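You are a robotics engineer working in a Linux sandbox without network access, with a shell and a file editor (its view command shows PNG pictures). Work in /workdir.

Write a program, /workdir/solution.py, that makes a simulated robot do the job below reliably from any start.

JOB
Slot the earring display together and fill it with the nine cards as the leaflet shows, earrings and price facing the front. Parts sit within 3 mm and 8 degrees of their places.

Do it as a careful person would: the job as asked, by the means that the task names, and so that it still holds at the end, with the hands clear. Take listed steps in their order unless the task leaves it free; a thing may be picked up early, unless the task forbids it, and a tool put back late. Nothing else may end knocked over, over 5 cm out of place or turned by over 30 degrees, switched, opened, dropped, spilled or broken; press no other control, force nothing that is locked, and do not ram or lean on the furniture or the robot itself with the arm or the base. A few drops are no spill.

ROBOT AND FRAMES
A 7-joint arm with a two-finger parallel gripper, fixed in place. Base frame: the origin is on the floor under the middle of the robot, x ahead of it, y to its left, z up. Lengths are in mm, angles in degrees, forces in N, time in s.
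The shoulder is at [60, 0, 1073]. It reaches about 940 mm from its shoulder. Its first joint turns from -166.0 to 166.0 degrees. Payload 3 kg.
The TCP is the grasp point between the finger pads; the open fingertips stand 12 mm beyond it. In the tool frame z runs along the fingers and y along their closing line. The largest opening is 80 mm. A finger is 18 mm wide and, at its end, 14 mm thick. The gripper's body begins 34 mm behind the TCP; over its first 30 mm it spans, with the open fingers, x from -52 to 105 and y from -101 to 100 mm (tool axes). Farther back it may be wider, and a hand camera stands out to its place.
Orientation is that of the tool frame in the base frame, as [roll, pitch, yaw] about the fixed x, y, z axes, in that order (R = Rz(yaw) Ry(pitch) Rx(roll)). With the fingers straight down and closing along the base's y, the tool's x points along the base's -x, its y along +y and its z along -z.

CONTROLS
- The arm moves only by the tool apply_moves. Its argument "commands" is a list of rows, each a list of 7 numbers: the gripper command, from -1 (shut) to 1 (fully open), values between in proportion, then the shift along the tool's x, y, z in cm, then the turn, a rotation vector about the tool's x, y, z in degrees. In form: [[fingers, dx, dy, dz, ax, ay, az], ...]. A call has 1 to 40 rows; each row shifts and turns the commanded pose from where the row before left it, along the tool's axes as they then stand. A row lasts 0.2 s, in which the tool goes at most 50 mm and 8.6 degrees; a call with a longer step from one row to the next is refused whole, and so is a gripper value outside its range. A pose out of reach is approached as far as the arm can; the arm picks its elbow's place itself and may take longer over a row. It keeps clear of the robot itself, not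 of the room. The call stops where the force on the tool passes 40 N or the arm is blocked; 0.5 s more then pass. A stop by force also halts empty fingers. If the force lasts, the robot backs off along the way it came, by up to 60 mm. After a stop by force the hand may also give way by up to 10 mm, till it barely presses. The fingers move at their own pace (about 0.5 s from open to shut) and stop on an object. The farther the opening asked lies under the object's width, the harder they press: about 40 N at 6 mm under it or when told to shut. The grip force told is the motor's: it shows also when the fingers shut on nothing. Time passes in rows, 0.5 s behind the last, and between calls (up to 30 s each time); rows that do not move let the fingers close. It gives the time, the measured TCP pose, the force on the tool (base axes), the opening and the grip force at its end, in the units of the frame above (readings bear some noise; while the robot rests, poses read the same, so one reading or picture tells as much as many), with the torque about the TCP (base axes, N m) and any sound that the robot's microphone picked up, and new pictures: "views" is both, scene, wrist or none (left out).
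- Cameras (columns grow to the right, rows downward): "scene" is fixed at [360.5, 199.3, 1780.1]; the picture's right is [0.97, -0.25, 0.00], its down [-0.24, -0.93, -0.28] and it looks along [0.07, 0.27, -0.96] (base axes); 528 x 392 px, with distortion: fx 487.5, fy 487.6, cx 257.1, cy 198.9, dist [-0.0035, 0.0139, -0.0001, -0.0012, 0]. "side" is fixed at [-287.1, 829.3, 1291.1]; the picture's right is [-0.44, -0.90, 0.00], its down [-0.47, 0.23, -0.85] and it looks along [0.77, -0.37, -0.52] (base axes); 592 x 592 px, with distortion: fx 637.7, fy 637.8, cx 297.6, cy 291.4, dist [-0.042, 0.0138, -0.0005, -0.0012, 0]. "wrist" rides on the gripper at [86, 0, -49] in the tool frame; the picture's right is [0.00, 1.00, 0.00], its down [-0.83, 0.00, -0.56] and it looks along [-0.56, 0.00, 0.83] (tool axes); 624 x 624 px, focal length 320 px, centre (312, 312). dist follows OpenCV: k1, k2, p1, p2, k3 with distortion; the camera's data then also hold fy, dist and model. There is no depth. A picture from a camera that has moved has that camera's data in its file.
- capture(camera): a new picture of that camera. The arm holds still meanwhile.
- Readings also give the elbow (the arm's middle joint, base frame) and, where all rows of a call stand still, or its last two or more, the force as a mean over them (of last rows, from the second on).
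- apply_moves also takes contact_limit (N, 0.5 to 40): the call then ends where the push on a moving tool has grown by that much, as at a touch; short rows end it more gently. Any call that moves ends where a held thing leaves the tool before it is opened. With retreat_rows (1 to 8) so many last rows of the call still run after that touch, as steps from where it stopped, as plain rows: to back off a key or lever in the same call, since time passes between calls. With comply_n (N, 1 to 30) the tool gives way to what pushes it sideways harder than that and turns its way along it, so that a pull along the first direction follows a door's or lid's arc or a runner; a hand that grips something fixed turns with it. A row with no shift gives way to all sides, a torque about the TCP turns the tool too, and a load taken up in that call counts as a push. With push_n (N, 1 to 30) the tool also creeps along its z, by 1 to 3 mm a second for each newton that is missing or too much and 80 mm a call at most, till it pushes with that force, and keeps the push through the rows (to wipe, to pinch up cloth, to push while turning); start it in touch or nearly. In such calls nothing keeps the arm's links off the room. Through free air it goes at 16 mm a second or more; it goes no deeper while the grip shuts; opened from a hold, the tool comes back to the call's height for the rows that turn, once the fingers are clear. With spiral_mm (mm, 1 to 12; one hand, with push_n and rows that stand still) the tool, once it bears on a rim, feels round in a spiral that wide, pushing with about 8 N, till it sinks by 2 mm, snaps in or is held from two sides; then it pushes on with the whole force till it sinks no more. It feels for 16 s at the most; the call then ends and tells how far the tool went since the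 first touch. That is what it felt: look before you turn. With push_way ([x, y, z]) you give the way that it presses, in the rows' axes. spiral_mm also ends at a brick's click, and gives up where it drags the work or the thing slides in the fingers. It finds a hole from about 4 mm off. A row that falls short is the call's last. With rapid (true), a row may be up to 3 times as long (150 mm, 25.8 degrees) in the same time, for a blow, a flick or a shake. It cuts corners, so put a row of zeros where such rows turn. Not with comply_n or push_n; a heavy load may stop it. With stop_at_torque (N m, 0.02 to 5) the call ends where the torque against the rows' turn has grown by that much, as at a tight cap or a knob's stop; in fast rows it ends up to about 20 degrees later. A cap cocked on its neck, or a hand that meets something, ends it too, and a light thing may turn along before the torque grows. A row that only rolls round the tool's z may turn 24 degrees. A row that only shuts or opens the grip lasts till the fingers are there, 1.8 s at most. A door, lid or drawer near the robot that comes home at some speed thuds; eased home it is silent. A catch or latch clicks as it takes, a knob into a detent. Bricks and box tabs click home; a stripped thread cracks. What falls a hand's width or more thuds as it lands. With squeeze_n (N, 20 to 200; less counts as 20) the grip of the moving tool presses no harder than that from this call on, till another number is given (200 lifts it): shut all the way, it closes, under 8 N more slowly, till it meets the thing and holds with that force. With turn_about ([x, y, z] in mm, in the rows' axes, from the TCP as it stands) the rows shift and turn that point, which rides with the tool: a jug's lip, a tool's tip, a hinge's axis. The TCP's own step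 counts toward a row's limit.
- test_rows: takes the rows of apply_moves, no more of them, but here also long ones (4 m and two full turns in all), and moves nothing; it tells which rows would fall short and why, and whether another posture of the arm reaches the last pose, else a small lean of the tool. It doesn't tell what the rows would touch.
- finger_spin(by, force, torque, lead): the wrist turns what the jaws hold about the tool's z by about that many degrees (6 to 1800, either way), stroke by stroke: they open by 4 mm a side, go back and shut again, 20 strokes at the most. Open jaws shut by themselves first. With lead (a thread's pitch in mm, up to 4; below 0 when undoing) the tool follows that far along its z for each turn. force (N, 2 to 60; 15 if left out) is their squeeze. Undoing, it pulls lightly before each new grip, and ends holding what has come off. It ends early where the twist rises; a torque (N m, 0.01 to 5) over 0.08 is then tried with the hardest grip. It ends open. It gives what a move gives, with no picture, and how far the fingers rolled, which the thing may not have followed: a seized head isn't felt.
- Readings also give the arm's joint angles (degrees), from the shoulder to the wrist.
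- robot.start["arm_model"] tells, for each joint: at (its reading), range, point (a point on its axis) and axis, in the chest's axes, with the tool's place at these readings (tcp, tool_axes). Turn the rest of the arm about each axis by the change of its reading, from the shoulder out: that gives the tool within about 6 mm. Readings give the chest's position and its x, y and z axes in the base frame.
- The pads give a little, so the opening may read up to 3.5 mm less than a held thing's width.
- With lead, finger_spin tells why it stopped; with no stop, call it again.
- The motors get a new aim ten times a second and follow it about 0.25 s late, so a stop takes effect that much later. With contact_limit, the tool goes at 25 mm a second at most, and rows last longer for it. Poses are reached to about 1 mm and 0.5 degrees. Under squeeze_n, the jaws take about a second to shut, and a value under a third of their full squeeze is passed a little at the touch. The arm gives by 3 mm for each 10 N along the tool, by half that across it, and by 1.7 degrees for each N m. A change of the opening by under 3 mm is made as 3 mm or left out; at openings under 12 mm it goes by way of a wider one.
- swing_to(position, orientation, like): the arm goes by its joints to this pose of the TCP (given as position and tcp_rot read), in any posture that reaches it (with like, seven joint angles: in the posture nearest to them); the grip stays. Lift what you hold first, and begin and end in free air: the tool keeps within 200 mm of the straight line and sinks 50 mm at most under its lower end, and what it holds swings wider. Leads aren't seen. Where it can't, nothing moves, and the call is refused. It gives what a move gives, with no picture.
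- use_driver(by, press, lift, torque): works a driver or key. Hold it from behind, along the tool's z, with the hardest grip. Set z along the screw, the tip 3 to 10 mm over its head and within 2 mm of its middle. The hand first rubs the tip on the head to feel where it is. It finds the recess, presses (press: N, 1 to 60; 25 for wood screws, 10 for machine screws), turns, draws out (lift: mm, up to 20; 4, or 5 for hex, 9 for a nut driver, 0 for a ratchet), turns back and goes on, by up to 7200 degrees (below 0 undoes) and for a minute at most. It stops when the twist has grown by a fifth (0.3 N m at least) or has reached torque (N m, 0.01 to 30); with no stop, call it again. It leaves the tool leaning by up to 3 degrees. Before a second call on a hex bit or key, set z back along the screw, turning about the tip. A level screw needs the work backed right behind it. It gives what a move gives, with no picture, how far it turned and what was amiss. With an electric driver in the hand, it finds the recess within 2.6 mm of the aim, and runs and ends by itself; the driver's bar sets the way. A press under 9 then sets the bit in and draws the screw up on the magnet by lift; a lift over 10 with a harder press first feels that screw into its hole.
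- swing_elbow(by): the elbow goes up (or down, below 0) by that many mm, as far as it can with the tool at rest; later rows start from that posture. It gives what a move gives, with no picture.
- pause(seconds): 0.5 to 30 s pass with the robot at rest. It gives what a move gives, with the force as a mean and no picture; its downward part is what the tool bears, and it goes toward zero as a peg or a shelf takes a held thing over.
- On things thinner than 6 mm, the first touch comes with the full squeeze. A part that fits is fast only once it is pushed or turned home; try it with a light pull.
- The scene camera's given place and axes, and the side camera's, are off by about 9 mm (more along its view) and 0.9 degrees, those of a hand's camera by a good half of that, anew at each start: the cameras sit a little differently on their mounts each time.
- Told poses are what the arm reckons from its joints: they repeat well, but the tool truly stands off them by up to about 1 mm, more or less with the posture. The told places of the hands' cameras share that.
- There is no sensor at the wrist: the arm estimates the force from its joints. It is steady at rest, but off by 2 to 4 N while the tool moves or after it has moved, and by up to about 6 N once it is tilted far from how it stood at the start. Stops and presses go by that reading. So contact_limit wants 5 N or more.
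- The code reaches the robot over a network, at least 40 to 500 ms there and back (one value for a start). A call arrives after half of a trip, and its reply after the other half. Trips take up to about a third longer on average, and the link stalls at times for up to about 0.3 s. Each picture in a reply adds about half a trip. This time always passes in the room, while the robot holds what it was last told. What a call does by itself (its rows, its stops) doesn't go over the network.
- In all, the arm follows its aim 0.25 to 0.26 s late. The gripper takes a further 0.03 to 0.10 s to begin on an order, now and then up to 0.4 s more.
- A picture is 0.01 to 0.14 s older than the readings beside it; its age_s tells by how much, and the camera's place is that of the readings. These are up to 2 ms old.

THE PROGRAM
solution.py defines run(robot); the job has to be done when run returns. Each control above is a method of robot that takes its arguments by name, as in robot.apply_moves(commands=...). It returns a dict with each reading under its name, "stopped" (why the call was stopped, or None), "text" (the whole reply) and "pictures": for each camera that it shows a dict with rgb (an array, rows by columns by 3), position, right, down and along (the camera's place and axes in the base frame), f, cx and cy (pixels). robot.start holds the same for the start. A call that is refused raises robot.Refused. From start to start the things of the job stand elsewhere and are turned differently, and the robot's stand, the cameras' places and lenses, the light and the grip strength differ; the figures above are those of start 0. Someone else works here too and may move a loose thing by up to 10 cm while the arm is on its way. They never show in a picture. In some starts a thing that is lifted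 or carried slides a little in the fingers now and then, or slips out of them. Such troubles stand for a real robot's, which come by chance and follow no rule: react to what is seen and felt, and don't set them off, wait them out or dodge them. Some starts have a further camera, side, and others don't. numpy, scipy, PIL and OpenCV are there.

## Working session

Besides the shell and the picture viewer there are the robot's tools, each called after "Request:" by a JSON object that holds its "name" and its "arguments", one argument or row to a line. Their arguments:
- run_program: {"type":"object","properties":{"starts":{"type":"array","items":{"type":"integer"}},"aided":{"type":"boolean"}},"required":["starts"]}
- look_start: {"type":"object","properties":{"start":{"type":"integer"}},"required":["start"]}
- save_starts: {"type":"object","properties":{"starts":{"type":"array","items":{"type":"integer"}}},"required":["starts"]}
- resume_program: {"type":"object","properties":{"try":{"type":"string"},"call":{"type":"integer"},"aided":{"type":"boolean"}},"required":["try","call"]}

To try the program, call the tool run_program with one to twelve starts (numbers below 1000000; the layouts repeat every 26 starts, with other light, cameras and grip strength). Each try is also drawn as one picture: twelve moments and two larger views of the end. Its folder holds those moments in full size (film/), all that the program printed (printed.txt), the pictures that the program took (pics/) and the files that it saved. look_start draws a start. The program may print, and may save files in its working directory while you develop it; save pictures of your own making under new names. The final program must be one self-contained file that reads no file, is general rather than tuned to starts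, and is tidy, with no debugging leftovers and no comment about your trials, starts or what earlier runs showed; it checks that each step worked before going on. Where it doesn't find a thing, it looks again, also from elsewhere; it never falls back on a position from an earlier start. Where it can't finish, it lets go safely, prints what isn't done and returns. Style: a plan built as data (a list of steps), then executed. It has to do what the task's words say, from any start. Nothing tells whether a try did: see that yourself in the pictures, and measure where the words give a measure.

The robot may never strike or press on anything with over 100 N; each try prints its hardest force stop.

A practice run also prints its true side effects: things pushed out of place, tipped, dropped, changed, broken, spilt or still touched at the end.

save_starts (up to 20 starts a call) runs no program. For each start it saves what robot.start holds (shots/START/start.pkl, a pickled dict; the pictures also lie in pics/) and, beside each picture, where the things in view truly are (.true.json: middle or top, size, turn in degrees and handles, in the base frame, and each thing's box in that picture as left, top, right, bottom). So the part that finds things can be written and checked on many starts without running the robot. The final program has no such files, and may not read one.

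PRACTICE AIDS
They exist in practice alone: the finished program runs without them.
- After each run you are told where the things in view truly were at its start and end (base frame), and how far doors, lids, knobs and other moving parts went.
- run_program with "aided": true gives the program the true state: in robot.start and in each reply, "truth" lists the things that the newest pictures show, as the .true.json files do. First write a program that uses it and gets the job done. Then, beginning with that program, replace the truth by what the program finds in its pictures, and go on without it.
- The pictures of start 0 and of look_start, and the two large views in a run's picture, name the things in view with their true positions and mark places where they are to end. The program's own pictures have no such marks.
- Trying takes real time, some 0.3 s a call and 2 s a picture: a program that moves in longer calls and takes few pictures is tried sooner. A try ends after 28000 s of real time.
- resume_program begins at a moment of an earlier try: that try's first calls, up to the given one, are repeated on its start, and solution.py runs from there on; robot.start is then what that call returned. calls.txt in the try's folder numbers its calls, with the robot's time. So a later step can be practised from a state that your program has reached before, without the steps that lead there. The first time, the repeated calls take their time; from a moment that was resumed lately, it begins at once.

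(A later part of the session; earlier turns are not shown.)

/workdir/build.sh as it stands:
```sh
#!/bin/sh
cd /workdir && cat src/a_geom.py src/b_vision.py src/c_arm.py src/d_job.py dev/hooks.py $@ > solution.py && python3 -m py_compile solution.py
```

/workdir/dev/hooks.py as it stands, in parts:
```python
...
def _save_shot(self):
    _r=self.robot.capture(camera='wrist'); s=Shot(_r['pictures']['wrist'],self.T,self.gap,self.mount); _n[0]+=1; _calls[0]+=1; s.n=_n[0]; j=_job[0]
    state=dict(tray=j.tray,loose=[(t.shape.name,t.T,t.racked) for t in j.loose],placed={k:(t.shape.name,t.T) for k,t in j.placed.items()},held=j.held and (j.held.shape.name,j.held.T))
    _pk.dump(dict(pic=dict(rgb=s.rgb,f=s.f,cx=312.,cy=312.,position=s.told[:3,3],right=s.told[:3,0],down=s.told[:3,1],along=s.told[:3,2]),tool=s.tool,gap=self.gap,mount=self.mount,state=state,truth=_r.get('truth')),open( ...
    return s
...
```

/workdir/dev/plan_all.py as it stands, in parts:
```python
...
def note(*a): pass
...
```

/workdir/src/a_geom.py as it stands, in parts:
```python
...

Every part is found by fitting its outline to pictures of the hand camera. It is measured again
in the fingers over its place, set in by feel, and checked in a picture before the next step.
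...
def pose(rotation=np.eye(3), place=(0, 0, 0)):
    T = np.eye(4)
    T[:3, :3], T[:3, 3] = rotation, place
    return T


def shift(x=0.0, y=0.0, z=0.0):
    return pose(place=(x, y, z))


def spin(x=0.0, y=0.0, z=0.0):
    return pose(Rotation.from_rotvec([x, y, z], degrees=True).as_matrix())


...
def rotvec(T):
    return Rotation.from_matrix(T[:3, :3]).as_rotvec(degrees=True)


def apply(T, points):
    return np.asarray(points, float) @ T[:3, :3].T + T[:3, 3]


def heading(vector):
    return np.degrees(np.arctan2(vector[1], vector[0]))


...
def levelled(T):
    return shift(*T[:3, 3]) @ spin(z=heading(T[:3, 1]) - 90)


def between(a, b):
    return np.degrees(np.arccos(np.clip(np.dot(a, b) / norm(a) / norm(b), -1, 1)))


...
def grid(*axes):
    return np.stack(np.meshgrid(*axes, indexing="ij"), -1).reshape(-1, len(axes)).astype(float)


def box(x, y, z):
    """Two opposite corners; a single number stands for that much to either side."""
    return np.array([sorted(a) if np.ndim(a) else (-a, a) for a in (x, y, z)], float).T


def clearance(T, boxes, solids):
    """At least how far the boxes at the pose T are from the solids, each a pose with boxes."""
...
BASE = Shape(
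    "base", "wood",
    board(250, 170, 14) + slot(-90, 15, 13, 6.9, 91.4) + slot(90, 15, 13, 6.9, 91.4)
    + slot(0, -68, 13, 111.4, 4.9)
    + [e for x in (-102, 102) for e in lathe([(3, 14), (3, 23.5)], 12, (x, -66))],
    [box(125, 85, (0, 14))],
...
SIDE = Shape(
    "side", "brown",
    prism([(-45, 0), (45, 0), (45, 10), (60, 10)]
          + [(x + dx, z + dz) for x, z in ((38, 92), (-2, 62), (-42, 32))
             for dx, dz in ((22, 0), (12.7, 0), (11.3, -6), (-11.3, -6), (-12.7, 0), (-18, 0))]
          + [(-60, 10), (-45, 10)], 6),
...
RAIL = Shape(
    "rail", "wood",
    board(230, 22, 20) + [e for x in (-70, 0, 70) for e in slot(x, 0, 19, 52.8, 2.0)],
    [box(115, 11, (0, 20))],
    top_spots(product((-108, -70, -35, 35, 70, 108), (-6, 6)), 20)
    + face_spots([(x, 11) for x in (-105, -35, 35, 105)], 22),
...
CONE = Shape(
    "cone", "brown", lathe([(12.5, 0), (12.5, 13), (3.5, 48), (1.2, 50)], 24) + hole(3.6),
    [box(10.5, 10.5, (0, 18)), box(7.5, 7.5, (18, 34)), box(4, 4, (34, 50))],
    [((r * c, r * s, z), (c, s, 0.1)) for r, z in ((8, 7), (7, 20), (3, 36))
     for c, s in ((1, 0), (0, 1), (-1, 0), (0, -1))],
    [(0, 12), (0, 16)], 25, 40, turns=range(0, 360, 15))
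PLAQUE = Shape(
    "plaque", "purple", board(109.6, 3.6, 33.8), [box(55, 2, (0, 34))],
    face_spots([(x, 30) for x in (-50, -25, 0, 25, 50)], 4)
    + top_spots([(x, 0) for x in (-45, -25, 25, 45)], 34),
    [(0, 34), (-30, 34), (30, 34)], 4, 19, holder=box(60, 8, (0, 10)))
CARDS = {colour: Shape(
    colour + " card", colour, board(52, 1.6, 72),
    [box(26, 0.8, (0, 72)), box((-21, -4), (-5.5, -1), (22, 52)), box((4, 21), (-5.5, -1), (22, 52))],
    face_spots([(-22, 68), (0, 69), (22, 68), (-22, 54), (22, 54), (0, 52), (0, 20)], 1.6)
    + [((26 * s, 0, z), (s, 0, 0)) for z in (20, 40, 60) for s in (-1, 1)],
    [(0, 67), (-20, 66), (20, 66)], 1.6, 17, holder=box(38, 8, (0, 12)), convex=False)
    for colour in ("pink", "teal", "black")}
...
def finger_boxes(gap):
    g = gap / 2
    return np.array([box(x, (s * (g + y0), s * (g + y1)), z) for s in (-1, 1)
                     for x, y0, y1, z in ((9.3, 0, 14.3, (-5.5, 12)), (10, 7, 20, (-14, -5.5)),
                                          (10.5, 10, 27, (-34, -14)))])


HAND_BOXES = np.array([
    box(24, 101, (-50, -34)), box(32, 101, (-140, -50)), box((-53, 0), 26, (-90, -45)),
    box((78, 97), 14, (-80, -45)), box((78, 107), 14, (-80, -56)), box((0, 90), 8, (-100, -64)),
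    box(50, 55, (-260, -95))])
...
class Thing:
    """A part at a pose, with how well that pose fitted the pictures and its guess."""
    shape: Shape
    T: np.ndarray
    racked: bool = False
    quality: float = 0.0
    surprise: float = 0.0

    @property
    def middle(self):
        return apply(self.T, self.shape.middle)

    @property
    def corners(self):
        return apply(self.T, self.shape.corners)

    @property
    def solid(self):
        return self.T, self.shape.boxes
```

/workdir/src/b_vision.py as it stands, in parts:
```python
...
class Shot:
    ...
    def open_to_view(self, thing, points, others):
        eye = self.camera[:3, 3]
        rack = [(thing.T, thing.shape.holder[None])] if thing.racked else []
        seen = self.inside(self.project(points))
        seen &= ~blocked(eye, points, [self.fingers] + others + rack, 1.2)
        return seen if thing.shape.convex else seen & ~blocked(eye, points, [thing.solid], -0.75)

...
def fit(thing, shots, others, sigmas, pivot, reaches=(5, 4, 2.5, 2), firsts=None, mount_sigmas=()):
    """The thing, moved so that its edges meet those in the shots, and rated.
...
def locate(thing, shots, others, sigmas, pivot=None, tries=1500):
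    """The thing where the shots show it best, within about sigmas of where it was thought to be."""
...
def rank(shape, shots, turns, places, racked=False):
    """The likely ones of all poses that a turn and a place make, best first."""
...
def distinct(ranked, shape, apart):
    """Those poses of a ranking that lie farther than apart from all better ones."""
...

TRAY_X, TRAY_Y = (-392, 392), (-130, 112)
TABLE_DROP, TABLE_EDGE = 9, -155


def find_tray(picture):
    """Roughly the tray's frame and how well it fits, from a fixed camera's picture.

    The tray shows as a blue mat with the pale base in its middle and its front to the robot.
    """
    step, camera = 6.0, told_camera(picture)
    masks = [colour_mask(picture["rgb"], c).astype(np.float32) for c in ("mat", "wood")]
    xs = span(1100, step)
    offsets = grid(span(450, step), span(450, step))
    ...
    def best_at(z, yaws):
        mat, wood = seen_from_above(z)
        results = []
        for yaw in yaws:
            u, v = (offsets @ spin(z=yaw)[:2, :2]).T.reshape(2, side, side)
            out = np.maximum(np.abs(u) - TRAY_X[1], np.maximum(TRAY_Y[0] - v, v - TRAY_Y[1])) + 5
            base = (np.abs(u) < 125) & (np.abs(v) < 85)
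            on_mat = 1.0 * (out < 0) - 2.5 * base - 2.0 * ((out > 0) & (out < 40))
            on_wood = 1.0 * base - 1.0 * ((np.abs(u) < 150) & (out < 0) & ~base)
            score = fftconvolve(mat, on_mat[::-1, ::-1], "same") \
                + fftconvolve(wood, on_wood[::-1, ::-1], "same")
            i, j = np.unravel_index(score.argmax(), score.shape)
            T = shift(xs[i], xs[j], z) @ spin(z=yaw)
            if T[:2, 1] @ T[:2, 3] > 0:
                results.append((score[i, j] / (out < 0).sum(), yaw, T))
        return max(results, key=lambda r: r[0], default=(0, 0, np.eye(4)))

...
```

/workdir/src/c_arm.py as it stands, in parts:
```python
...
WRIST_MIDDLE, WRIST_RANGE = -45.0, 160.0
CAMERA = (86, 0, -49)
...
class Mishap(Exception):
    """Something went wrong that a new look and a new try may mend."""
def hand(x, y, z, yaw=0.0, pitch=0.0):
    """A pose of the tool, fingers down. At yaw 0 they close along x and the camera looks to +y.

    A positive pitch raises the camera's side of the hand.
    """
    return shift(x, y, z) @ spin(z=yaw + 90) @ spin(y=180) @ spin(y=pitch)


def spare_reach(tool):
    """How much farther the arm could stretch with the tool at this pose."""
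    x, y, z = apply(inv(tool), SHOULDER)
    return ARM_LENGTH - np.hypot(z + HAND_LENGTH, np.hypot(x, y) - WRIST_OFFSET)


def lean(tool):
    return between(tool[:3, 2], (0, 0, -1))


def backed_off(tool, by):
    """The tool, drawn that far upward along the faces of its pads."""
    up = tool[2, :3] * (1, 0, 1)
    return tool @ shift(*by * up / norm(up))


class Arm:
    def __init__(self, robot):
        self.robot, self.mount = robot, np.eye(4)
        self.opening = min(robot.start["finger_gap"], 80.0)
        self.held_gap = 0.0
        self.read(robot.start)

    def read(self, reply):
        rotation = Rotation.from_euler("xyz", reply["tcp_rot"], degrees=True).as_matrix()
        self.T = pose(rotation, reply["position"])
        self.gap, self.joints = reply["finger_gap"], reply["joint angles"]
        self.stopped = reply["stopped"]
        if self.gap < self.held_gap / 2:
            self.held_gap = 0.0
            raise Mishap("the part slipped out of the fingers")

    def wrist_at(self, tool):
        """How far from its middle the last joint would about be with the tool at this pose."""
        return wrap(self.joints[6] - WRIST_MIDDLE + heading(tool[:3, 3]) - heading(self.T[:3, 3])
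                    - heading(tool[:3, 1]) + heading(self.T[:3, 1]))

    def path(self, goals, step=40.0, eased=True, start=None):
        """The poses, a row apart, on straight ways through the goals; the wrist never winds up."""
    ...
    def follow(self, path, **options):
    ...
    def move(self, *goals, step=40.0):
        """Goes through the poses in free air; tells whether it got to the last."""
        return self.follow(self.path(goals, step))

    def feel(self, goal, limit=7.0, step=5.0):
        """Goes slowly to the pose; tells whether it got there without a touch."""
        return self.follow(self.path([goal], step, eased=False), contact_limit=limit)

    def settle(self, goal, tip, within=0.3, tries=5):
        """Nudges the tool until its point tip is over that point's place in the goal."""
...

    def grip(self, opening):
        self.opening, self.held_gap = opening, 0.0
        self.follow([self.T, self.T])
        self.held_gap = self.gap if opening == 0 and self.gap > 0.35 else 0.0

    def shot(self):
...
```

View /workdir/v1.png

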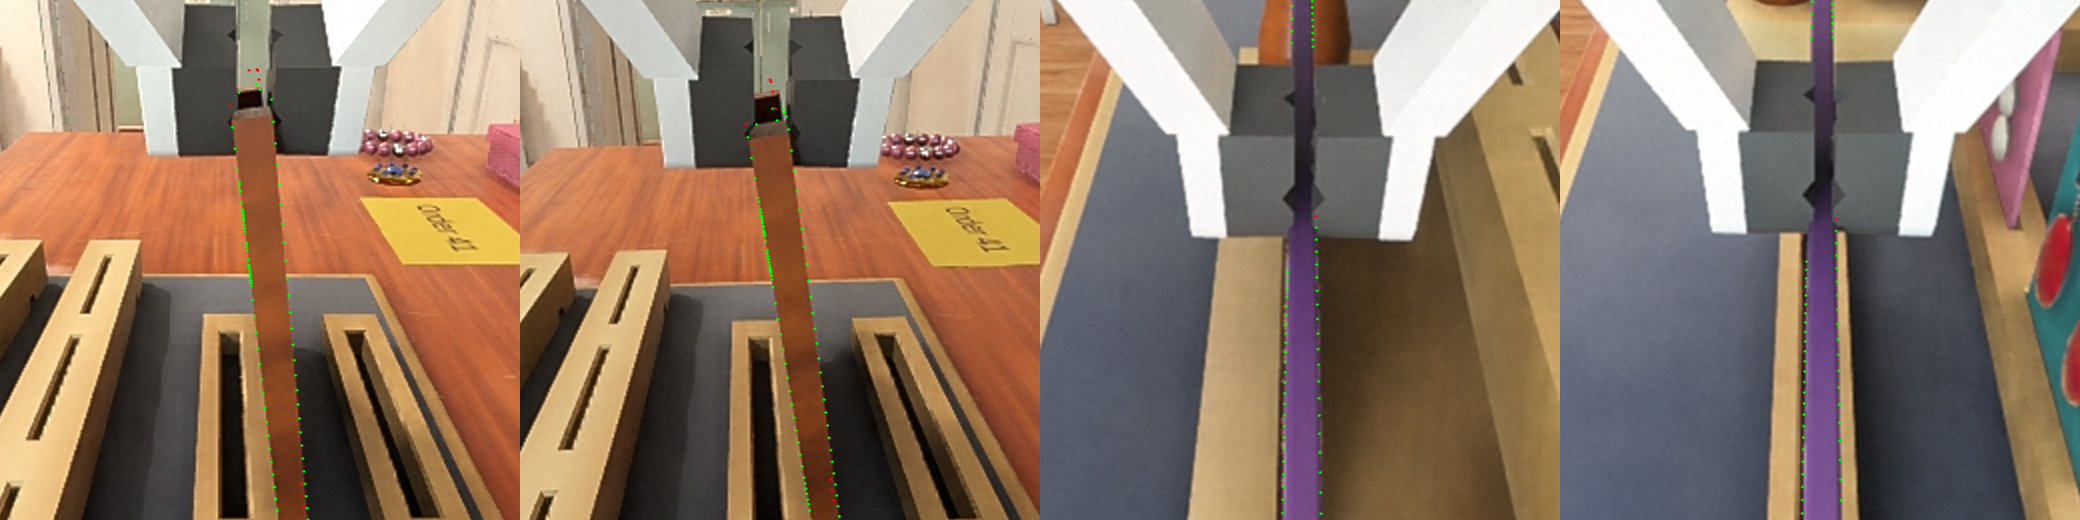

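```bash
cd /workdir && rm -rf src_v2 && cp -r src src_v2 && python3 - <<'E'
import re
p='src/c_arm.py'; s=open(p).read()
s=s.replace('''class Arm:
    def __init__(self, robot):
        self.robot, self.mount = robot, np.eye(4)
        self.opening = min(robot.start["finger_gap"], 80.0)
        self.held_gap = 0.0
        self.read(robot.start)
''','''class Arm:
    """The arm and its camera; held is the part in the fingers, at its pose in the tool frame."""

    def __init__(self, robot):
        self.robot, self.mount = robot, np.eye(4)
        self.opening = min(robot.start["finger_gap"], 80.0)
        self.held, self.held_gap = None, 0.0
        self.read(robot.start)
''')
s=s.replace('''        if self.gap < self.held_gap / 2:
            self.held_gap = 0.0
            raise Mishap("the part slipped out of the fingers")
''','''        if self.held and self.gap < self.held_gap / 2:
            name, self.held = self.held.shape.name, None
            raise Mishap(f"the {name} slipped out of the fingers")
''')
s=s.replace('''    def grip(self, opening):
        self.opening, self.held_gap = opening, 0.0
        self.follow([self.T, self.T])
        self.held_gap = self.gap if opening == 0 and self.gap > 0.35 else 0.0
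''','''    def feel_round(self):
        """Lets a part that bears on the rim of its hole feel its way in."""
        self.follow([self.T] * 3, push_n=8, spiral_mm=4, push_way=[*map(float, -self.T[2, :3])])

    def raise_elbow(self):
        """Over many moves the elbow drifts aside, which would cost the arm its reach."""
        if abs(self.joints[2]) > 30:
            self.read(self.robot.swing_elbow(by=300))

    def grip(self, opening):
        self.opening, self.held = opening, None
        self.follow([self.T, self.T])
        self.held_gap = self.gap
''')
open(p,'w').write(s)
p='src/a_geom.py'; s=open(p).read()
s=s.replace('''[(0, 34), (-30, 34), (30, 34)], 4, 19, holder''','''[(0, 29), (0, 34), (-30, 34), (30, 34)], 4, 15, holder''')
s=s.replace('''[(0, 67), (-20, 66), (20, 66)], 1.6, 17''','''[(0, 66), (-20, 66), (20, 66)], 1.6, 17''')
s=s.replace('''    surprise: float = 0.0

    @property
    def middle''','''    surprise: float = 0.0

    @property
    def rack(self):
        return levelled(self.T), self.shape.holder[None]

    @property
    def middle''')
open(p,'w').write(s)
p='src/b_vision.py'; s=open(p).read()
s=s.replace("rack = [(thing.T, thing.shape.holder[None])] if thing.racked else []","rack = [thing.rack] if thing.racked else []")
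s=s.replace("TRAY_X, TRAY_Y = (-392, 392), (-130, 112)\n","MAT_X, MAT_Y, RIM = 392, (-130, 112), 8\n")
s=s.replace("np.maximum(np.abs(u) - TRAY_X[1], np.maximum(TRAY_Y[0] - v, v - TRAY_Y[1])) + 5","off_mat(u, v) + 5")
s=s.replace('''def find_tray(picture):''','''def off_mat(x, y):
    """How far points of the tray's frame lie outside its mat."""
    return np.maximum(np.abs(x) - MAT_X, np.maximum(MAT_Y[0] - y, y - MAT_Y[1]))


def find_tray(picture):''')
open(p,'w').write(s)
E
cat > src/d_job.py <<'E'


# ---------------------------------------------------------------- the plan

@dataclass
class Step:
    """A part goes into its support, to the seat in the support's frame, sliding in by depth."""
    name: str
    shape: Shape
    support: str
    seat: np.ndarray
    depth: float


# Sides and rails are set toward the back of their play, as the cards lean forward in theirs.
ROWS = {"front": ("pink", "teal", "black"), "middle": ("teal", "black", "pink"),
        "top": ("black", "pink", "teal")}
PLAN = [
    Step("left side", SIDE, "base", shift(-90, 15.4, 4) @ spin(z=90), 10),
    Step("right side", SIDE, "base", shift(90, 15.4, 4) @ spin(z=90), 10),
    Step("front rail", RAIL, "base", shift(0, -26.4, 25), 11),
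    Step("middle rail", RAIL, "base", shift(0, 13.6, 55), 11),
    Step("top rail", RAIL, "base", shift(0, 53.6, 85), 11),
    Step("left cone", CONE, "base", shift(-102, -66, 14), 10),
    Step("right cone", CONE, "base", shift(102, -66, 14), 10),
    Step("plaque", PLAQUE, "base", shift(0, -68, 4), 10),
] + [Step(f"{colour} card of the {row} row", card, f"{row} rail",
          shift(70 * (colours.index(colour) - 1), 0.1, 10), 10)
     for row, colours in ROWS.items() for colour, card in CARDS.items()]

BASE_VIEWS = [hand(0, -15, 120), hand(0, 20, 105, 0, 20), hand(20, 0, 140, 90),
              hand(10, 0, 105, 90, 25), hand(0, 10, 150, 170)]
SURVEY = [((SIDE, RAIL), [hand(-290, -20, 230), hand(-340, -40, 200, -30)]),
          ((*CARDS.values(), PLAQUE, CONE), [hand(250, -30, 220), hand(330, -20, 190)])]
AREAS = [(450, -50), (450, 60), (270, -30), (-270, -30), (0, -60), (-450, -20)]
REVIEW, PARKED = hand(0, -50, 190, 0, 15), hand(0, -120, 260, 0, -15)

# The tray and the table, the other goods that may lie on it, and the board with the leaflet.
GROUND = np.array([box(MAT_X + RIM, (MAT_Y[0] - RIM, MAT_Y[1] + RIM), (-50, 0)),
                   box(900, (TABLE_EDGE, 600), (-50, -TABLE_DROP))])
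GOODS = np.array([box((430 * s, 900 * s), (TABLE_EDGE, 600), (-50, 30)) for s in (-1, 1)])
LEAFLET_POSE, LEAFLET = shift(0, 144, 0) @ spin(x=-30), box(218, (0, 20), (-12, 420))[None]

# How well a fit has to be rated, and how far a part may be from where it is thought to be.
SURE, LIKELY, POSSIBLE = 0.82, 0.7, 0.48
IN_RACK, ON_FLAT = (1.5, 1.5, 0.4, 2.5, 0.1, 0.5), (3, 3, 0.5, 0.4, 0.4, 3)
IN_SEAT, AS_SUPPORT = (1, 1, 1.5, 2, 0.5, 0.5), (2, 2, 0.7, 0.15, 0.15, 0.4)
SUNK_IN_HAND, SWUNG_IN_HAND = (0.4, 0.6, 6, 2, 0.5, 0.8), (1.5, 0.8, 6, 3, 4, 1.5)

ATTEMPTS = 7
ON_RIM = (0, 5)
TRIES = [(0, 0), ON_RIM, (0, 0), (-1.3, 0), (1.3, 0), (0, 1), (0, -1), (-2.6, 0), (2.6, 0),
         (-4, 0), (4, 0)]


@dataclass
class Spot:
    """Where a part may be put: its seat in a support's frame, and how deep it slides in there."""
    support: Thing
    seat: np.ndarray
    depth: float = 0.0
    cost: float = 0.0

    @property
    def T(self):
        return self.support.T @ self.seat


def resting(shape, turn):
    """The pose of a part, so turned, that rests with its middle over the origin."""
    T = shift(*-apply(turn, shape.middle)) @ turn
    return shift(z=-apply(T, shape.corners)[:, 2].min()) @ T


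def stances(shape, fallen):
    """The ways in which a part may stand in the tray's frame, or lie if it may have fallen."""
    if shape is RAIL:
        return [spin(z=a) for a in span(90, 2)]
    if shape is SIDE:
        return [spin(z=0), spin(z=180)]
    if shape is CONE:
        return [np.eye(4)] + [resting(CONE, spin(z=a) @ spin(y=tilt)) for a in range(0, 360, 12)
                              for tilt in (90, 104.4) if fallen]
    return [spin(x=a) for a in ((0,) if shape is PLAQUE else (0, 3, 5.5, -5.5))]


@lru_cache(maxsize=None)
def grasps(shape, firm):
    """The ways to hold a part, as (cost, pose of the tool in the part's frame).

    A cone may also be taken by its tip, which does for carrying but is not firm.
    """
    pads = [(i, hand(x, 0, z, 90, pitch)) for i, (x, z) in enumerate(shape.holds)
            for pitch in span(135 if shape is CONE else 55, 5)]
    if shape is CONE and not firm:
        pads += [(8 + abs(roll) / 4, hand(0, 0, 47, 90, pitch) @ spin(x=roll))
                 for pitch in span(30, 5) for roll in (0, -8, 8)]
    turns = [(0, a) for a in range(0, 360, 8)] if shape is CONE else [(0, 0), (3, 180)]
    tools = [(cost + more, shift(T[0, 3]) @ spin(z=a) @ shift(-T[0, 3]) @ T @ shift(z=-6))
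             for cost, T in pads for more, a in turns]
    return [(cost, T) for cost, T in tools
            if clearance(T, HAND_BOXES, [(np.eye(4), shape.boxes)]) > 1.5]


def squared(T, shape):
    """A part's pose in the tool frame, once the pads have centred it and turned it flat."""
    if shape is CONE:
        turn = np.cross(T[:3, 2], T[:3, 2] * (1, 0, 1))
    else:
        turn = np.cross(T[:3, 1], (0, np.sign(T[1, 1]), 0))
    T = spin(*np.degrees(turn)) @ T
    return shift(y=-T[1, 3]) @ T


def misfit(part, T):
    """How far a part is from the pose T: the shift of its foot, and its turn."""
    off = inv(T) @ part.T
    turn = between(off[:3, 2], (0, 0, 1)) if part.shape is CONE else norm(rotvec(off))
    return norm(off[:3, 3]), turn


# ---------------------------------------------------------------- the job

class Job:
    def __init__(self, robot):
        self.robot, self.arm = robot, Arm(robot)
        self.base = Thing(BASE, np.eye(4))
        self.loose, self.placed, self.emptied = [], {"base": self.base}, []
        self.origin, self.lost_at = [], []
        self.phantoms, self.shunned = [], []

    # What stands where

    @property
    def tray(self):
        return self.base.T

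    def parts(self, but=None):
        return [t.solid for t in (*self.loose, *self.placed.values()) if t is not but]

    def racks(self):
        return [t.rack for t in self.loose + self.emptied if t.racked]

    def obstacles(self, but=None):
        return self.parts(but) + self.racks() + [(self.tray @ LEAFLET_POSE, LEAFLET)]

    def solids(self, but=None):
        return self.obstacles(but) + [(self.tray, GROUND)]

    def hiders(self, but=None):
        held = self.arm.held
        return self.parts(but) + ([(self.arm.T @ held.T, held.shape.boxes)] if held else [])

    def missing(self, shape):
        return sum(step.shape is shape and step.name not in self.placed for step in PLAN) \
            - sum(t.shape is shape for t in self.loose)

    def seat(self, step):
        return Spot(self.placed[step.support], step.seat, step.depth)

    def ground(self, around, reach, step):
        """Places on the tray, the base and the table, about a point of the tray's frame."""
        x, y = (grid(span(reach[0], step), span(reach[1], step)) + around[:2]).T
        z = np.where(off_mat(x, y) < RIM + 6, 0, -TABLE_DROP) + 14 * (abs(x) < 125) * (abs(y) < 85)
        return apply(self.tray, np.c_[x, y, z][y > TABLE_EDGE])

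    # Finding things

    def find_tray(self):
        """Roughly the tray's frame; the arm goes aside if it may be hiding it."""
        arm = self.arm
        home = shift(*arm.T[:2, 3] * (360 / norm(arm.T[:2, 3]) - 1), 30) @ arm.T
        yield tray_in(self.robot.start["pictures"]["scene"])
        for aside in (45, -45, 80):
            arm.move(spin(z=aside) @ home)
            yield tray_in(self.robot.capture(camera="scene")["pictures"]["scene"])

    def find_base(self):
        """Finds the display's base, and with it how the hand camera really sits on its mount."""
        arm = self.arm
        for tray in (tray for tray, score in self.find_tray() if score > 0.35):
            arm.move(tray @ hand(0, -20, 270))
            shots = [arm.shot()]
            firsts = [base_in(shots[0], tray, 45, 56, 4.5)]
            note("first", firsts[0].quality)
            if firsts[0].quality < POSSIBLE:
                continue
            tray = levelled(firsts[0].T)
            for view in BASE_VIEWS:
                arm.move(tray @ view)
                shots.append(arm.shot())
                firsts.append(base_in(shots[-1], tray, 24, 24, 1.5))
            base = fit(Thing(BASE, tray), shots, [], (10, 10, 10, 1, 1, 3), tray, (2.5, 3, 2, 2),
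                       firsts, mount_sigmas=(5, 5, 5, 0.6, 0.6, 0.6))
            note("base", base.T[:3, 3], rotvec(base.T), base.quality, shots[0].mount[:3, 3])
            if base.quality > LIKELY:
                arm.mount, self.base.T = shots[0].mount, levelled(base.T)
                return
            arm.move(tray @ hand(0, -20, 270))
        raise Mishap("the display's base can't be found")

    def track(self, shot):
        """The tray slides when it is pushed, so all on it is moved to where the base shows."""
        seen = locate(self.base, [shot], self.hiders(self.base), AS_SUPPORT)
        note("track", (inv(self.tray) @ seen.T)[:3, 3], rotvec(inv(self.tray) @ seen.T), seen.quality)
        if seen.quality > LIKELY:
            slide = shift(z=self.tray[2, 3] - seen.T[2, 3]) @ levelled(seen.T) @ inv(self.tray)
            for thing in (*self.loose, *self.placed.values(), *self.emptied):
                thing.T = slide @ thing.T

    def measure(self, part, shots, sigmas=None, tries=1500):
        sigmas = (IN_RACK if part.racked else ON_FLAT) if sigmas is None else sigmas
        return locate(part, shots, self.hiders(part), sigmas, levelled(part.T), tries)

    def sightings(self, shape, shots, places, fallen=False):
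        """Time and again, the best fit of a part of this kind where none is known to be."""
        racked = shape.holder is not None
        turns = [pose(self.tray[:3, :3]) @ turn for turn in stances(shape, fallen)]
        ranked = islice(distinct(rank(shape, shots, turns, places, racked), shape, 8), 80)
        guesses, fits = [Thing(shape, T, racked) for T in ranked], {}

        def unknown(thing):
            taken = self.parts() + [t.rack for t in self.loose if t.racked]
            room = clearance(*thing.rack, taken) if racked else \
                clearance(*thing.solid, self.solids())
            return room > -3 and all(t.shape is not shape or norm(t.middle - thing.middle) > 15
                                     for t in self.loose + self.phantoms)

        while True:
            for guess in islice(filter(unknown, guesses), 5):
                fits[guess] = fits.get(guess) or self.measure(guess, shots, tries=300)
            yield max(filter(unknown, fits.values()), key=lambda t: t.quality,
                      default=Thing(shape, self.tray))

    def survey(self):
        """Forgets where the loose parts were, and finds them from above."""
        self.loose = []
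        places = self.ground((0, -10), (440, 150), 2.5)
        for shapes, views in SURVEY:
            for view in views:
                if any(map(self.missing, shapes)):
                    self.travel(self.tray @ view)
                    shot = self.arm.shot()
                for shape in filter(self.missing, shapes):
                    for part in islice(self.sightings(shape, [shot], places), self.missing(shape)):
                        if part.quality < (LIKELY if part.racked else SURE):
                            break
                        note("found", part.shape.name, apply(inv(self.tray), part.T[:3, 3]), part.quality)
                        self.loose.append(part)

    def outlooks(self, point, distance):
        """Poses of the hand from which to see a point, each from a new side, the front first."""
        here = shift(*point) @ pose(self.tray[:3, :3])
        options = [(abs(yaw) / 30, here @ hand(0, 0, 0, yaw, pitch) @ shift(z=-distance))
                   for yaw in span(150, 30) for pitch in span(30, 15)]
        sights = []
        for _, tool in sorted(self.possible(options, self.arm.opening), key=lambda o: o[0]):
            sight = point - apply(tool, CAMERA)
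            if all(between(sight, other) > 25 for other in sights):
                sights.append(sight)
                yield tool

    def search(self, shape):
        """Looks at one area after the other, from several sides, for a part that is missing."""
        best = Thing(shape, self.tray)
        for x, y in self.lost_at + AREAS:
            shots = []
            for view in islice(self.outlooks(apply(self.tray, (x, y, 0)), 150), 4):
                self.travel(view)
                shots.append(self.arm.shot())
            seen = next(self.sightings(shape, shots, self.ground((x, y), (120, 120), 3), True))
            note("search", (x, y), len(shots), apply(inv(self.tray), seen.middle), seen.quality)
            best = max(best, seen, key=lambda t: t.quality)
            if best.quality > LIKELY:
                break
        if best.quality < POSSIBLE:
            raise Mishap(f"no {shape.name} can be found")
        self.loose.append(best)

    def examine(self, part, sigmas, views=(), least=1):
        """The part as it shows from some sides, and from more while that leaves doubt."""
        more = self.outlooks(part.middle, 60 + part.shape.radius)
        shots, seen = [], Thing(part.shape, part.T)
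        for tool in islice(chain(islice(more, least - len(views)), views, more), 4):
            self.travel(tool)
            shots.append(self.arm.shot())
            if len(shots) >= least:
                seen = self.measure(part, shots, np.multiply(sigmas, 1 + len(shots) - least))
                note("look", apply(inv(self.tray), seen.T[:3, 3]), rotvec(inv(part.T) @ seen.T), seen.quality)
                if seen.quality > SURE:
                    break
        return seen

    # Getting about

    def room(self, tool, opening, but=None):
        return min(clearance(tool, HAND_BOXES, self.solids(but) + [(self.tray, GOODS)]),
                   clearance(tool, finger_boxes(opening), self.solids(but)))

    def travel(self, goal):
        """Goes to the goal, no higher than what is in the way asks for."""
        arm, held = self.arm, self.arm.held

        def free(tool):
            return self.room(tool, max(arm.gap, arm.opening)) > 10 and \
                (not held or clearance(tool @ held.T, held.shape.boxes, self.solids()) > 15)

        arm.raise_elbow()
        for height in min(arm.T[2, 3], goal[2, 3]) + np.arange(0, 400, 10):
            way = [shift(z=max(0, height - T[2, 3])) @ T for T in (arm.T, goal)]
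            if all(map(free, arm.path(way[1:], 20.0, False, start=way[0]))):
                break
        if not arm.move(*way, goal):
            self.shunned.append(goal)
            raise Mishap(f"the arm did not get there ({arm.stopped or 'out of reach'})")

    def possible(self, options, opening, but=None):
        """Those (cost, tool, ...) that are in reach and have room on the way down, easy first."""
        reachable = []
        for cost, tool, *rest in options:
            if tool[2, 2] < -0.56:
                wrist = abs(self.arm.wrist_at(tool))
                far = min(spare_reach(backed_off(tool, by)) for by in (0, 50))
                near = 400 - 2.5 * lean(tool) - far
                if wrist < WRIST_RANGE and min(far, near) > 0:
                    cost += lean(tool) / 10 + max(0, wrist - 110) / 10 + 60 / (min(far, near) + 6)
                    reachable.append((cost, tool, *rest))
        for cost, tool, *rest in sorted(reachable, key=lambda o: o[0]):
            if self.room(tool, opening, but) > 0.5:
                room = min(self.room(backed_off(tool, by), opening, but) for by in (0, 12, 25, 50))
                cost += 2 * max(0, 5 - room) + 10 * sum(
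                    norm(T[:2, 3] - tool[:2, 3]) < 60 and norm(rotvec(inv(T) @ tool)) < 12
                    for T in self.shunned)
                if room > 0.5:
                    yield (cost, tool, *rest)

    # Choosing

    def seating(self, part, held, spots):
        """The best (cost, tool, spot) that brings a part, held at that pose, to one of the spots."""
        shape = part.shape
        wish = self.tray[:3, 0] if shape is RAIL else -self.tray[:3, 1]
        tools = [(spot, spot.T @ spin(z=a) @ inv(held)) for spot in spots for a in shape.turns]
        options = [(spot.cost + between(T[:3, 0], wish) / 30 * (len(shape.turns) > 1), T, spot)
                   for spot, T in tools]
        return min(islice(self.possible(options, shape.opening, part), 4), key=lambda o: o[0],
                   default=None)

    def way(self, part, spots):
        """The best (cost, grasp) to take the part to one of the spots, if there is any."""
        tools = [(cost, part.T @ T, T)
                 for cost, T in grasps(part.shape, all(spot.depth for spot in spots))]
        ways = ((cost, T, self.seating(part, inv(T), spots))
                for cost, _, T in self.possible(tools, part.shape.opening, part))
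        return min(islice(((cost + end[0], T) for cost, T, end in ways if end), 40),
                   key=lambda o: o[0], default=None)

    def choose(self, shape, seat):
        """A part, a grasp and the spots it goes to: the seat if one grasp will do, else a stopover."""
        parts = [t for t in self.loose if t.shape is shape]
        parts = [t for t in parts if norm(t.T[:3, 3] - seat[0].T[:3, 3]) < 30] or parts
        ways = [(part, self.way(part, seat)) for part in parts]
        ways = [(way[0] + apply(inv(self.tray), part.middle)[1] / 10, part, way[1], seat)
                for part, way in ways if way]
        if ways:
            return min(ways, key=lambda o: o[0])[1:]
        for part in parts:
            for spots in self.stopovers(part):
                way = self.way(part, spots)
                if way:
                    return part, way[1], spots
        raise Mishap(f"no {shape.name} can be taken")

    def free_places(self, part):
        """Poses on the mat with room for a part, the roomiest first, well apart from each other."""
        def merit(T):
            room = clearance(self.tray @ T, part.shape.boxes, self.obstacles(part))
            return min(room, 90) - abs(norm((self.tray @ T)[:2, 3]) - 560) / 10

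        places = [shift(x, y, 0) for x in span(330, 15) for y in (-95, -70, -45, 0)]
        return distinct(sorted(places, key=merit, reverse=True), part.shape, 60)

    def stopovers(self, part):
        """Lists of spots where a part may be put down to be taken anew, the most useful first.

        A part goes into an empty rack, or onto a free place of the mat. A cone is stood up there,
        leaning no more than lets it fall upright, or else laid so that it can be stood up.
        """
        shape = part.shape
        if shape.holder is not None:
            yield [Spot(rack, np.eye(4), 10, norm(rack.T[:2, 3]) / 20) for rack in self.emptied
                   if rack.shape is shape
                   and all(norm(t.T[:3, 3] - rack.T[:3, 3]) > 15 for t in self.loose)]
            return
        places = list(islice(self.free_places(part), 2))
        if shape is not CONE:
            yield [Spot(self.base, T) for T in places]
            return
        standing = [Spot(self.base, T @ resting(CONE, spin(z=a) @ spin(y=tilt)), cost=tilt / 4)
                    for T in places for tilt in (0, 12, 24)
                    for a in (range(0, 360, 90) if tilt else [0])]
        yield standing
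        lying = [T @ resting(CONE, spin(z=a) @ spin(y=104.4))
                 for T in places for a in range(0, 360, 45)]
        ways = [(T, self.way(Thing(CONE, self.tray @ T), standing)) for T in lying]
        yield [Spot(self.base, T, cost=way[0]) for T, way in ways if way]

    def view_of(self, shape, grasp):
        """A pose over a grasp from which the part shows well; thin parts are seen from aside."""
        aside = grasp[:3, 1] * -np.sign(grasp[:3, 1] @ (self.tray[:3, 1] + self.tray[:3, 0] / 2))
        return shift(*aside * (50 if shape.width < 10 else 0)) @ shift(z=50) @ grasp

    # Taking and putting

    def pick(self, part, grasp):
        arm, shape = self.arm, part.shape
        note("grasp", grasp[:3, 3], lean(part.T @ grasp))
        arm.opening, doubtful = shape.opening, [part] * (part.quality < LIKELY)
        seen = self.examine(part, IN_RACK if part.racked else ON_FLAT,
                            [self.view_of(shape, part.T @ grasp)], least=2)
        if seen.quality < (POSSIBLE if shape is CONE else LIKELY):
            self.phantoms += doubtful
            raise Mishap(f"the {shape.name} is not where it was")
        part.T = seen.T
        tool = part.T @ grasp
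        clear = backed_off(tool, 20 + part.corners[:, 2].max() - tool[2, 3])
        self.travel(backed_off(tool, 50))
        arm.move(clear)
        arm.settle(clear, np.zeros(3), 0.6)
        if not arm.feel(tool):
            self.shunned.append(tool)
            arm.move(backed_off(arm.T, 50))
            raise Mishap("the fingers met something")
        arm.grip(0)
        note("grip", arm.gap, (inv(tool) @ arm.T)[:3, 3])
        if not 0.35 < arm.gap < shape.width + 2:
            arm.grip(shape.opening)
            arm.move(backed_off(arm.T, 50))
            self.phantoms += doubtful
            raise Mishap(f"the fingers missed the {shape.name}")
        self.loose.remove(part)
        self.origin = [Spot(self.base, inv(self.tray) @ part.T)]
        if part.racked:
            rack = Thing(shape, levelled(part.T), True)
            self.emptied = [t for t in self.emptied if norm(t.middle - rack.middle) > 15] + [rack]
            self.origin = [Spot(rack, np.eye(4), 10)]
        arm.held = Thing(shape, squared(inv(arm.T) @ part.T, shape))
        if not arm.move(shift(z=30) @ arm.T, step=10):
            raise Mishap(f"the {shape.name} did not lift")
        if self.look_in_hand(arm.shot()) > 4.5:
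            raise Mishap(f"the {shape.name} slid in the fingers")

    def look_in_hand(self, shot):
        """Measures the held part anew, and tells how far its foot has moved in the fingers."""
        held, tool = self.arm.held, self.arm.T
        thing, level = Thing(held.shape, tool @ held.T), np.cross(tool[:3, 1], (0, 0, 1))
        pads = shift(*apply(tool, (0, 0, 6))) @ spin(z=heading(level))
        sunk, swung = (locate(thing, [shot], [], sigmas, pads)
                       for sigmas in (SUNK_IN_HAND, SWUNG_IN_HAND))
        seen = swung if swung.quality > sunk.quality + 0.1 else sunk
        note("in hand", (seen.T - thing.T)[:3, 3] @ pads[:3, :3], rotvec(inv(pads) @ seen.T @ inv(thing.T) @ pads), sunk.quality, swung.quality)
        if seen.quality > POSSIBLE:
            held.T = inv(tool) @ seen.T
        return misfit(seen, thing.T)[0]

    def look_at(self, support, shot):
        self.track(shot)
        if support.shape is RAIL:
            seen = self.measure(support, [shot], AS_SUPPORT)
            note("support", (inv(support.T) @ seen.T)[:3, 3], rotvec(inv(support.T) @ seen.T), seen.quality)
            support.T = seen.T if seen.quality > LIKELY else support.T

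    def lower(self, target, depth, feel_round):
        """Feels the held part down to the target, and tells by how much it stays too high."""
        arm, foot = self.arm, self.arm.held.T[:3, 3]
        aim = target @ inv(arm.held.T)
        over = shift(z=depth + 4) @ aim
        arm.move(shift(z=arm.T[2, 3] - aim[2, 3]) @ aim)
        if arm.feel(over):
            arm.settle(over, foot)
            arm.feel(shift(z=-3) @ aim, 12.0, step=2.0)
        if feel_round and apply(arm.T, foot)[2] > target[2, 3] + 3:
            arm.feel_round()
        note("in", (inv(target) @ arm.T @ arm.held.T)[:3, 3], rotvec(inv(target) @ arm.T @ arm.held.T))
        return apply(arm.T, foot)[2] - target[2, 3]

    def put(self, spots):
        """Sets the held part down at one of the spots and lets go. Gives it as it stands.

        If it does not go in at once, a touch on the rim tells how low it hangs in the fingers.
        Then it is tried a little to each side; rails would tip if it felt round on them.
        """
        arm, held, shape = self.arm, self.arm.held, self.arm.held.shape
        choice = self.seating(held, held.T, spots)
        if not choice:
            raise Mishap("the hand has no room at the place")
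        _, tool, spot = choice
        turn, steady = inv(spot.T) @ tool @ held.T, RAIL not in (shape, spot.support.shape)
        self.travel(shift(z=spot.depth + 20) @ tool)
        for count, offset in enumerate(TRIES[:5] if steady else TRIES):
            shot = arm.shot()
            if not count:
                self.look_in_hand(shot)
            self.look_at(spot.support, shot)
            target = spot.T @ shift(*offset) @ turn
            short = self.lower(target, spot.depth, steady and count > 1)
            if offset is ON_RIM:
                held.T = inv(arm.T) @ shift(z=spot.depth - 1 - short) @ arm.T @ held.T
            elif short < 3 or not spot.depth:
                part = Thing(shape, spot.T @ turn)
                self.let_go(part)
                return part
            arm.move(shift(z=spot.depth + 6) @ arm.T, step=10)
        raise Mishap(f"the {shape.name} does not go in")

    def let_go(self, part):
        arm = self.arm
        arm.grip(part.shape.opening)
        arm.move(backed_off(arm.T, 22 + part.corners[:, 2].max() - arm.T[2, 3]), step=15)

    def put_away(self):
        """Frees the hand: the part goes back where it came from, or else onto the mat."""
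        held = self.arm.held
        if held:
            flat = [Spot(self.base, T) for T in islice(self.free_places(held), 3)]
            for spots in (self.origin, self.origin, flat):
                try:
                    if self.arm.held:
                        self.put(spots)
                except Mishap as why:
                    print(f"putting the {held.shape.name} away: {why}")

    # Checking

    def check(self, step, views=()):
        """Looks for a step's part at its seat. Only if it sits there is the step done."""
        seat = self.seat(step).T
        part = self.placed.pop(step.name, None) or Thing(step.shape, seat)
        seen = self.examine(part, IN_SEAT, views)
        away, turn = min(misfit(seen, seat @ spin(z=a)) for a in step.shape.turns)
        note("check", away, turn, seen.quality)
        if seen.quality > LIKELY and away < 3 and turn < 8:
            self.placed[step.name] = seen
        elif seen.quality > LIKELY:
            self.loose.append(seen)

    def review(self):
        """Looks the display over; a part that carries no other and is not in place is done again."""
        self.travel(self.tray @ REVIEW)
        shot = self.arm.shot()
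        self.track(shot)
        for step in PLAN:
            part = self.placed[step.name]
            seen = self.measure(part, [shot], IN_SEAT)
            note("review", step.name, apply(inv(self.tray), seen.middle), misfit(seen, part.T), seen.quality)
            if step.shape not in (SIDE, RAIL) and \
                    (seen.quality < LIKELY or misfit(seen, part.T)[0] > 2.5):
                self.check(step)

    # Doing a step

    def attempt(self, step):
        """Takes a part to the step's seat or, where no one grasp will do for that, nearer to it."""
        shape, seat = step.shape, [self.seat(step)]
        if not any(t.shape is shape for t in self.loose):
            self.search(shape)
        part, grasp, spots = self.choose(shape, seat)
        self.pick(part, grasp)
        part = self.put(spots)
        if spots is seat:
            self.placed[step.name] = part
            self.check(step, [self.view_of(shape, part.T @ grasp)])
        else:
            note("stopover", apply(inv(self.tray), part.T[:3, 3]), part.T[:3, 2])
            if shape is CONE and part.T[2, 2] > 0.5:
                part.T = shift(*part.T[:2, 3], self.tray[2, 3])
            part.racked, part.quality = shape.holder is not None, 1.0
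            self.loose.append(part)

    def recover(self, step):
        """Frees the hand and finds out anew where everything is."""
        arm = self.arm
        self.put_away()
        if arm.held:
            raise Mishap("the hand can't be freed")
        self.lost_at = [tuple(apply(inv(self.tray), arm.T[:3, 3])[:2])]
        at_seat = norm((arm.T - self.seat(step).T)[:2, 3]) < 60
        arm.grip(max(arm.opening, step.shape.opening))
        self.travel(self.tray @ REVIEW)
        self.track(arm.shot())
        self.survey()
        if at_seat and self.missing(step.shape) > 0:
            self.check(step)

    def carry_out(self, step):
        troubled = False
        for _ in range(ATTEMPTS):
            try:
                if troubled:
                    self.recover(step)
                troubled = False
                if step.name not in self.placed:
                    self.attempt(step)
            except Mishap as why:
                print(f"{step.name}: {why}")
                note("MISHAP", why)
                troubled = True
            if step.name in self.placed:
                self.lost_at = []
                return
        raise Mishap(f"the {step.name} could not be fitted")

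    def stand_down(self):
        """Lets go of what the hand may hold, and takes the hand clear."""
        self.put_away()
        if self.arm.held:
            self.arm.feel(shift(z=-250) @ self.arm.T)
            self.arm.grip(self.arm.held.shape.opening)
        self.travel(self.tray @ PARKED)


def run(robot):
    job = Job(robot)

    def undone():
        return [step for step in PLAN if step.name not in job.placed]

    try:
        job.find_base()
        try:
            job.survey()
            for _ in range(3):
                if undone():
                    for step in undone():
                        note("==", step.name)
                        job.carry_out(step)
                    job.review()
        finally:
            job.stand_down()
    except (Mishap, robot.Refused) as why:
        print(f"Stopped: {why}")
    print("Not done: " + ", ".join(s.name for s in undone()) if undone() else "All is in place.")
E
python3 - <<'E'
p='/workdir/src/b_vision.py'; s=open(p).read()
s=s.replace("def find_tray(picture):","def tray_in(picture):")
s+='''

def base_in(shot, near, reach, height, turn):
    """The base as one shot shows it, within that reach, height and turn of the pose near."""
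    turns = [spin(z=heading(near[:3, 0]) + a) for a in span(turn, 1.5)]
    places = apply(near, grid(span(reach, 3), span(reach, 3), span(height, height / 8)))
    fits = [fit(Thing(BASE, T), [shot], [], (10, 10, 10, 1.5, 1.5, 3), T, (8, 6, 4, 2))
            for T in islice(distinct(rank(BASE, [shot], turns, places), BASE, 4), 3)]
    return max(fits, key=lambda t: t.quality, default=Thing(BASE, near))
'''
open(p,'w').write(s)
p='/workdir/dev/hooks.py'; s=open(p).read()
s=s.replace("held=j.held and (j.held.shape.name,j.held.T)","held=self.held and (self.held.shape.name,self.held.T),emptied=[(t.shape.name,t.T) for t in j.emptied]")
open(p,'w').write(s)
E
./build.sh && cat dev/plan_all.py
```

```text
import sys
exec(''.join(open('/workdir/src/'+f).read() for f in ('a_geom.py','b_vision.py','c_arm.py','d_job.py')))
def note(*a): pass
sys.path.insert(0,'/workdir'); from tr import truth
import pickle,time
np.set_printoptions(precision=1,suppress=True,linewidth=160)
def trayof(i):
    pl=[t for t in truth(i) if 'plaque' in t['name']][0]
    return shift(*pl['centre'][:2],759)@spin(z=pl['yaw'])@shift(-275,55,0)
class R: pass
def lying(x,y,yaw,tilt=104.4): return shift(x,y,-9)@resting(CONE,spin(z=yaw)@spin(y=tilt))
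AWK={10:lying(445,77,5,90),13:shift(414,-102,-9),17:lying(459,-19,11),18:lying(451,12,2),22:shift(414,111,-9),23:lying(455,13,2),25:lying(459,-54,-2),3:shift(177,-48,0)}
def mock(i):
    r=R(); r.start=pickle.load(open(f'/workdir/shots/{i}/start.pkl','rb')); j=Job(r); D=j.tray=trayof(i)
    j.placed['base']=Thing(BASE,D)
    for t in [Thing(SIDE,D@shift(-275,y,0),True) for y in (50,95)]+[Thing(PLAQUE,D@shift(275,-55,0),True)]+[Thing(c,D@shift(x,y,0)@spin(x=5.4),True) for c,x in zip(CARDS.values(),(199.5,275,350.5)) for y in (-5,45,95)]: j.learn(t)
    j.loose+=[Thing(RAIL,D@shift(-272,y,0)) for y in (-90,-45,0)]
    j.loose+=[Thing(CONE,D@T) for T in (shift(180,-110,0),AWK.get(i,shift(280,-110,0)))]
    return j
if __name__=='__main__':
  for i in map(int,sys.argv[1:]):
    j=mock(i); o=[]; t0=time.time(); D=j.tray
    for step in PLAN:
      shape=step.shape
      for k in range(4):
        seat=[Spot(j.placed[step.support].T@step.seat,step.depth)]
        try: part,G,spots=j.choose(shape,seat); n=spots is not seat
        except Mishap:
            o.append('FAIL '+step.name); j.loose.remove([t for t in j.loose if t.shape is shape][0]); j.placed[step.name]=Thing(shape,seat[0].T); break
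        g=part.T@G; room=j.room(g,shape.opening,part)
        j.loose.remove(part); _,tool,spot=j.seating(part,inv(G),spots); r2=j.room(tool,shape.opening); T=tool@inv(G)
        if n or lean(g)>7 or spare_reach(g)<12: o.append('%s%s: pad%s lean%.0f/%.0f yaw%.0f/%.0f sp%.0f/%.0f r%.0f/%.0f'%(step.name.replace(' card of the',''),' via%d %s %s'%(n,apply(inv(D),T[:3,3]),(inv(D)@T)[:3,2]) if n else '',apply(G,(0,0,6))[::2],lean(g),lean(tool),wrap(heading((inv(D)@g)[:3,1])-180),wrap(heading((inv(D)@tool)[:3,1])-180),spare_reach(g),spare_reach(tool),room,r2))
        if not n: j.placed[step.name]=Thing(shape,T@spin(x=4.5*(shape.width<2))); break
        if shape is CONE and T[2,2]>.5: T=shift(*T[:2,3],759)
        j.loose.append(Thing(shape,T,shape.holder is not None))
    print(i,'%.0fs'%(time.time()-t0),'\n     '.join(o),flush=True)
```

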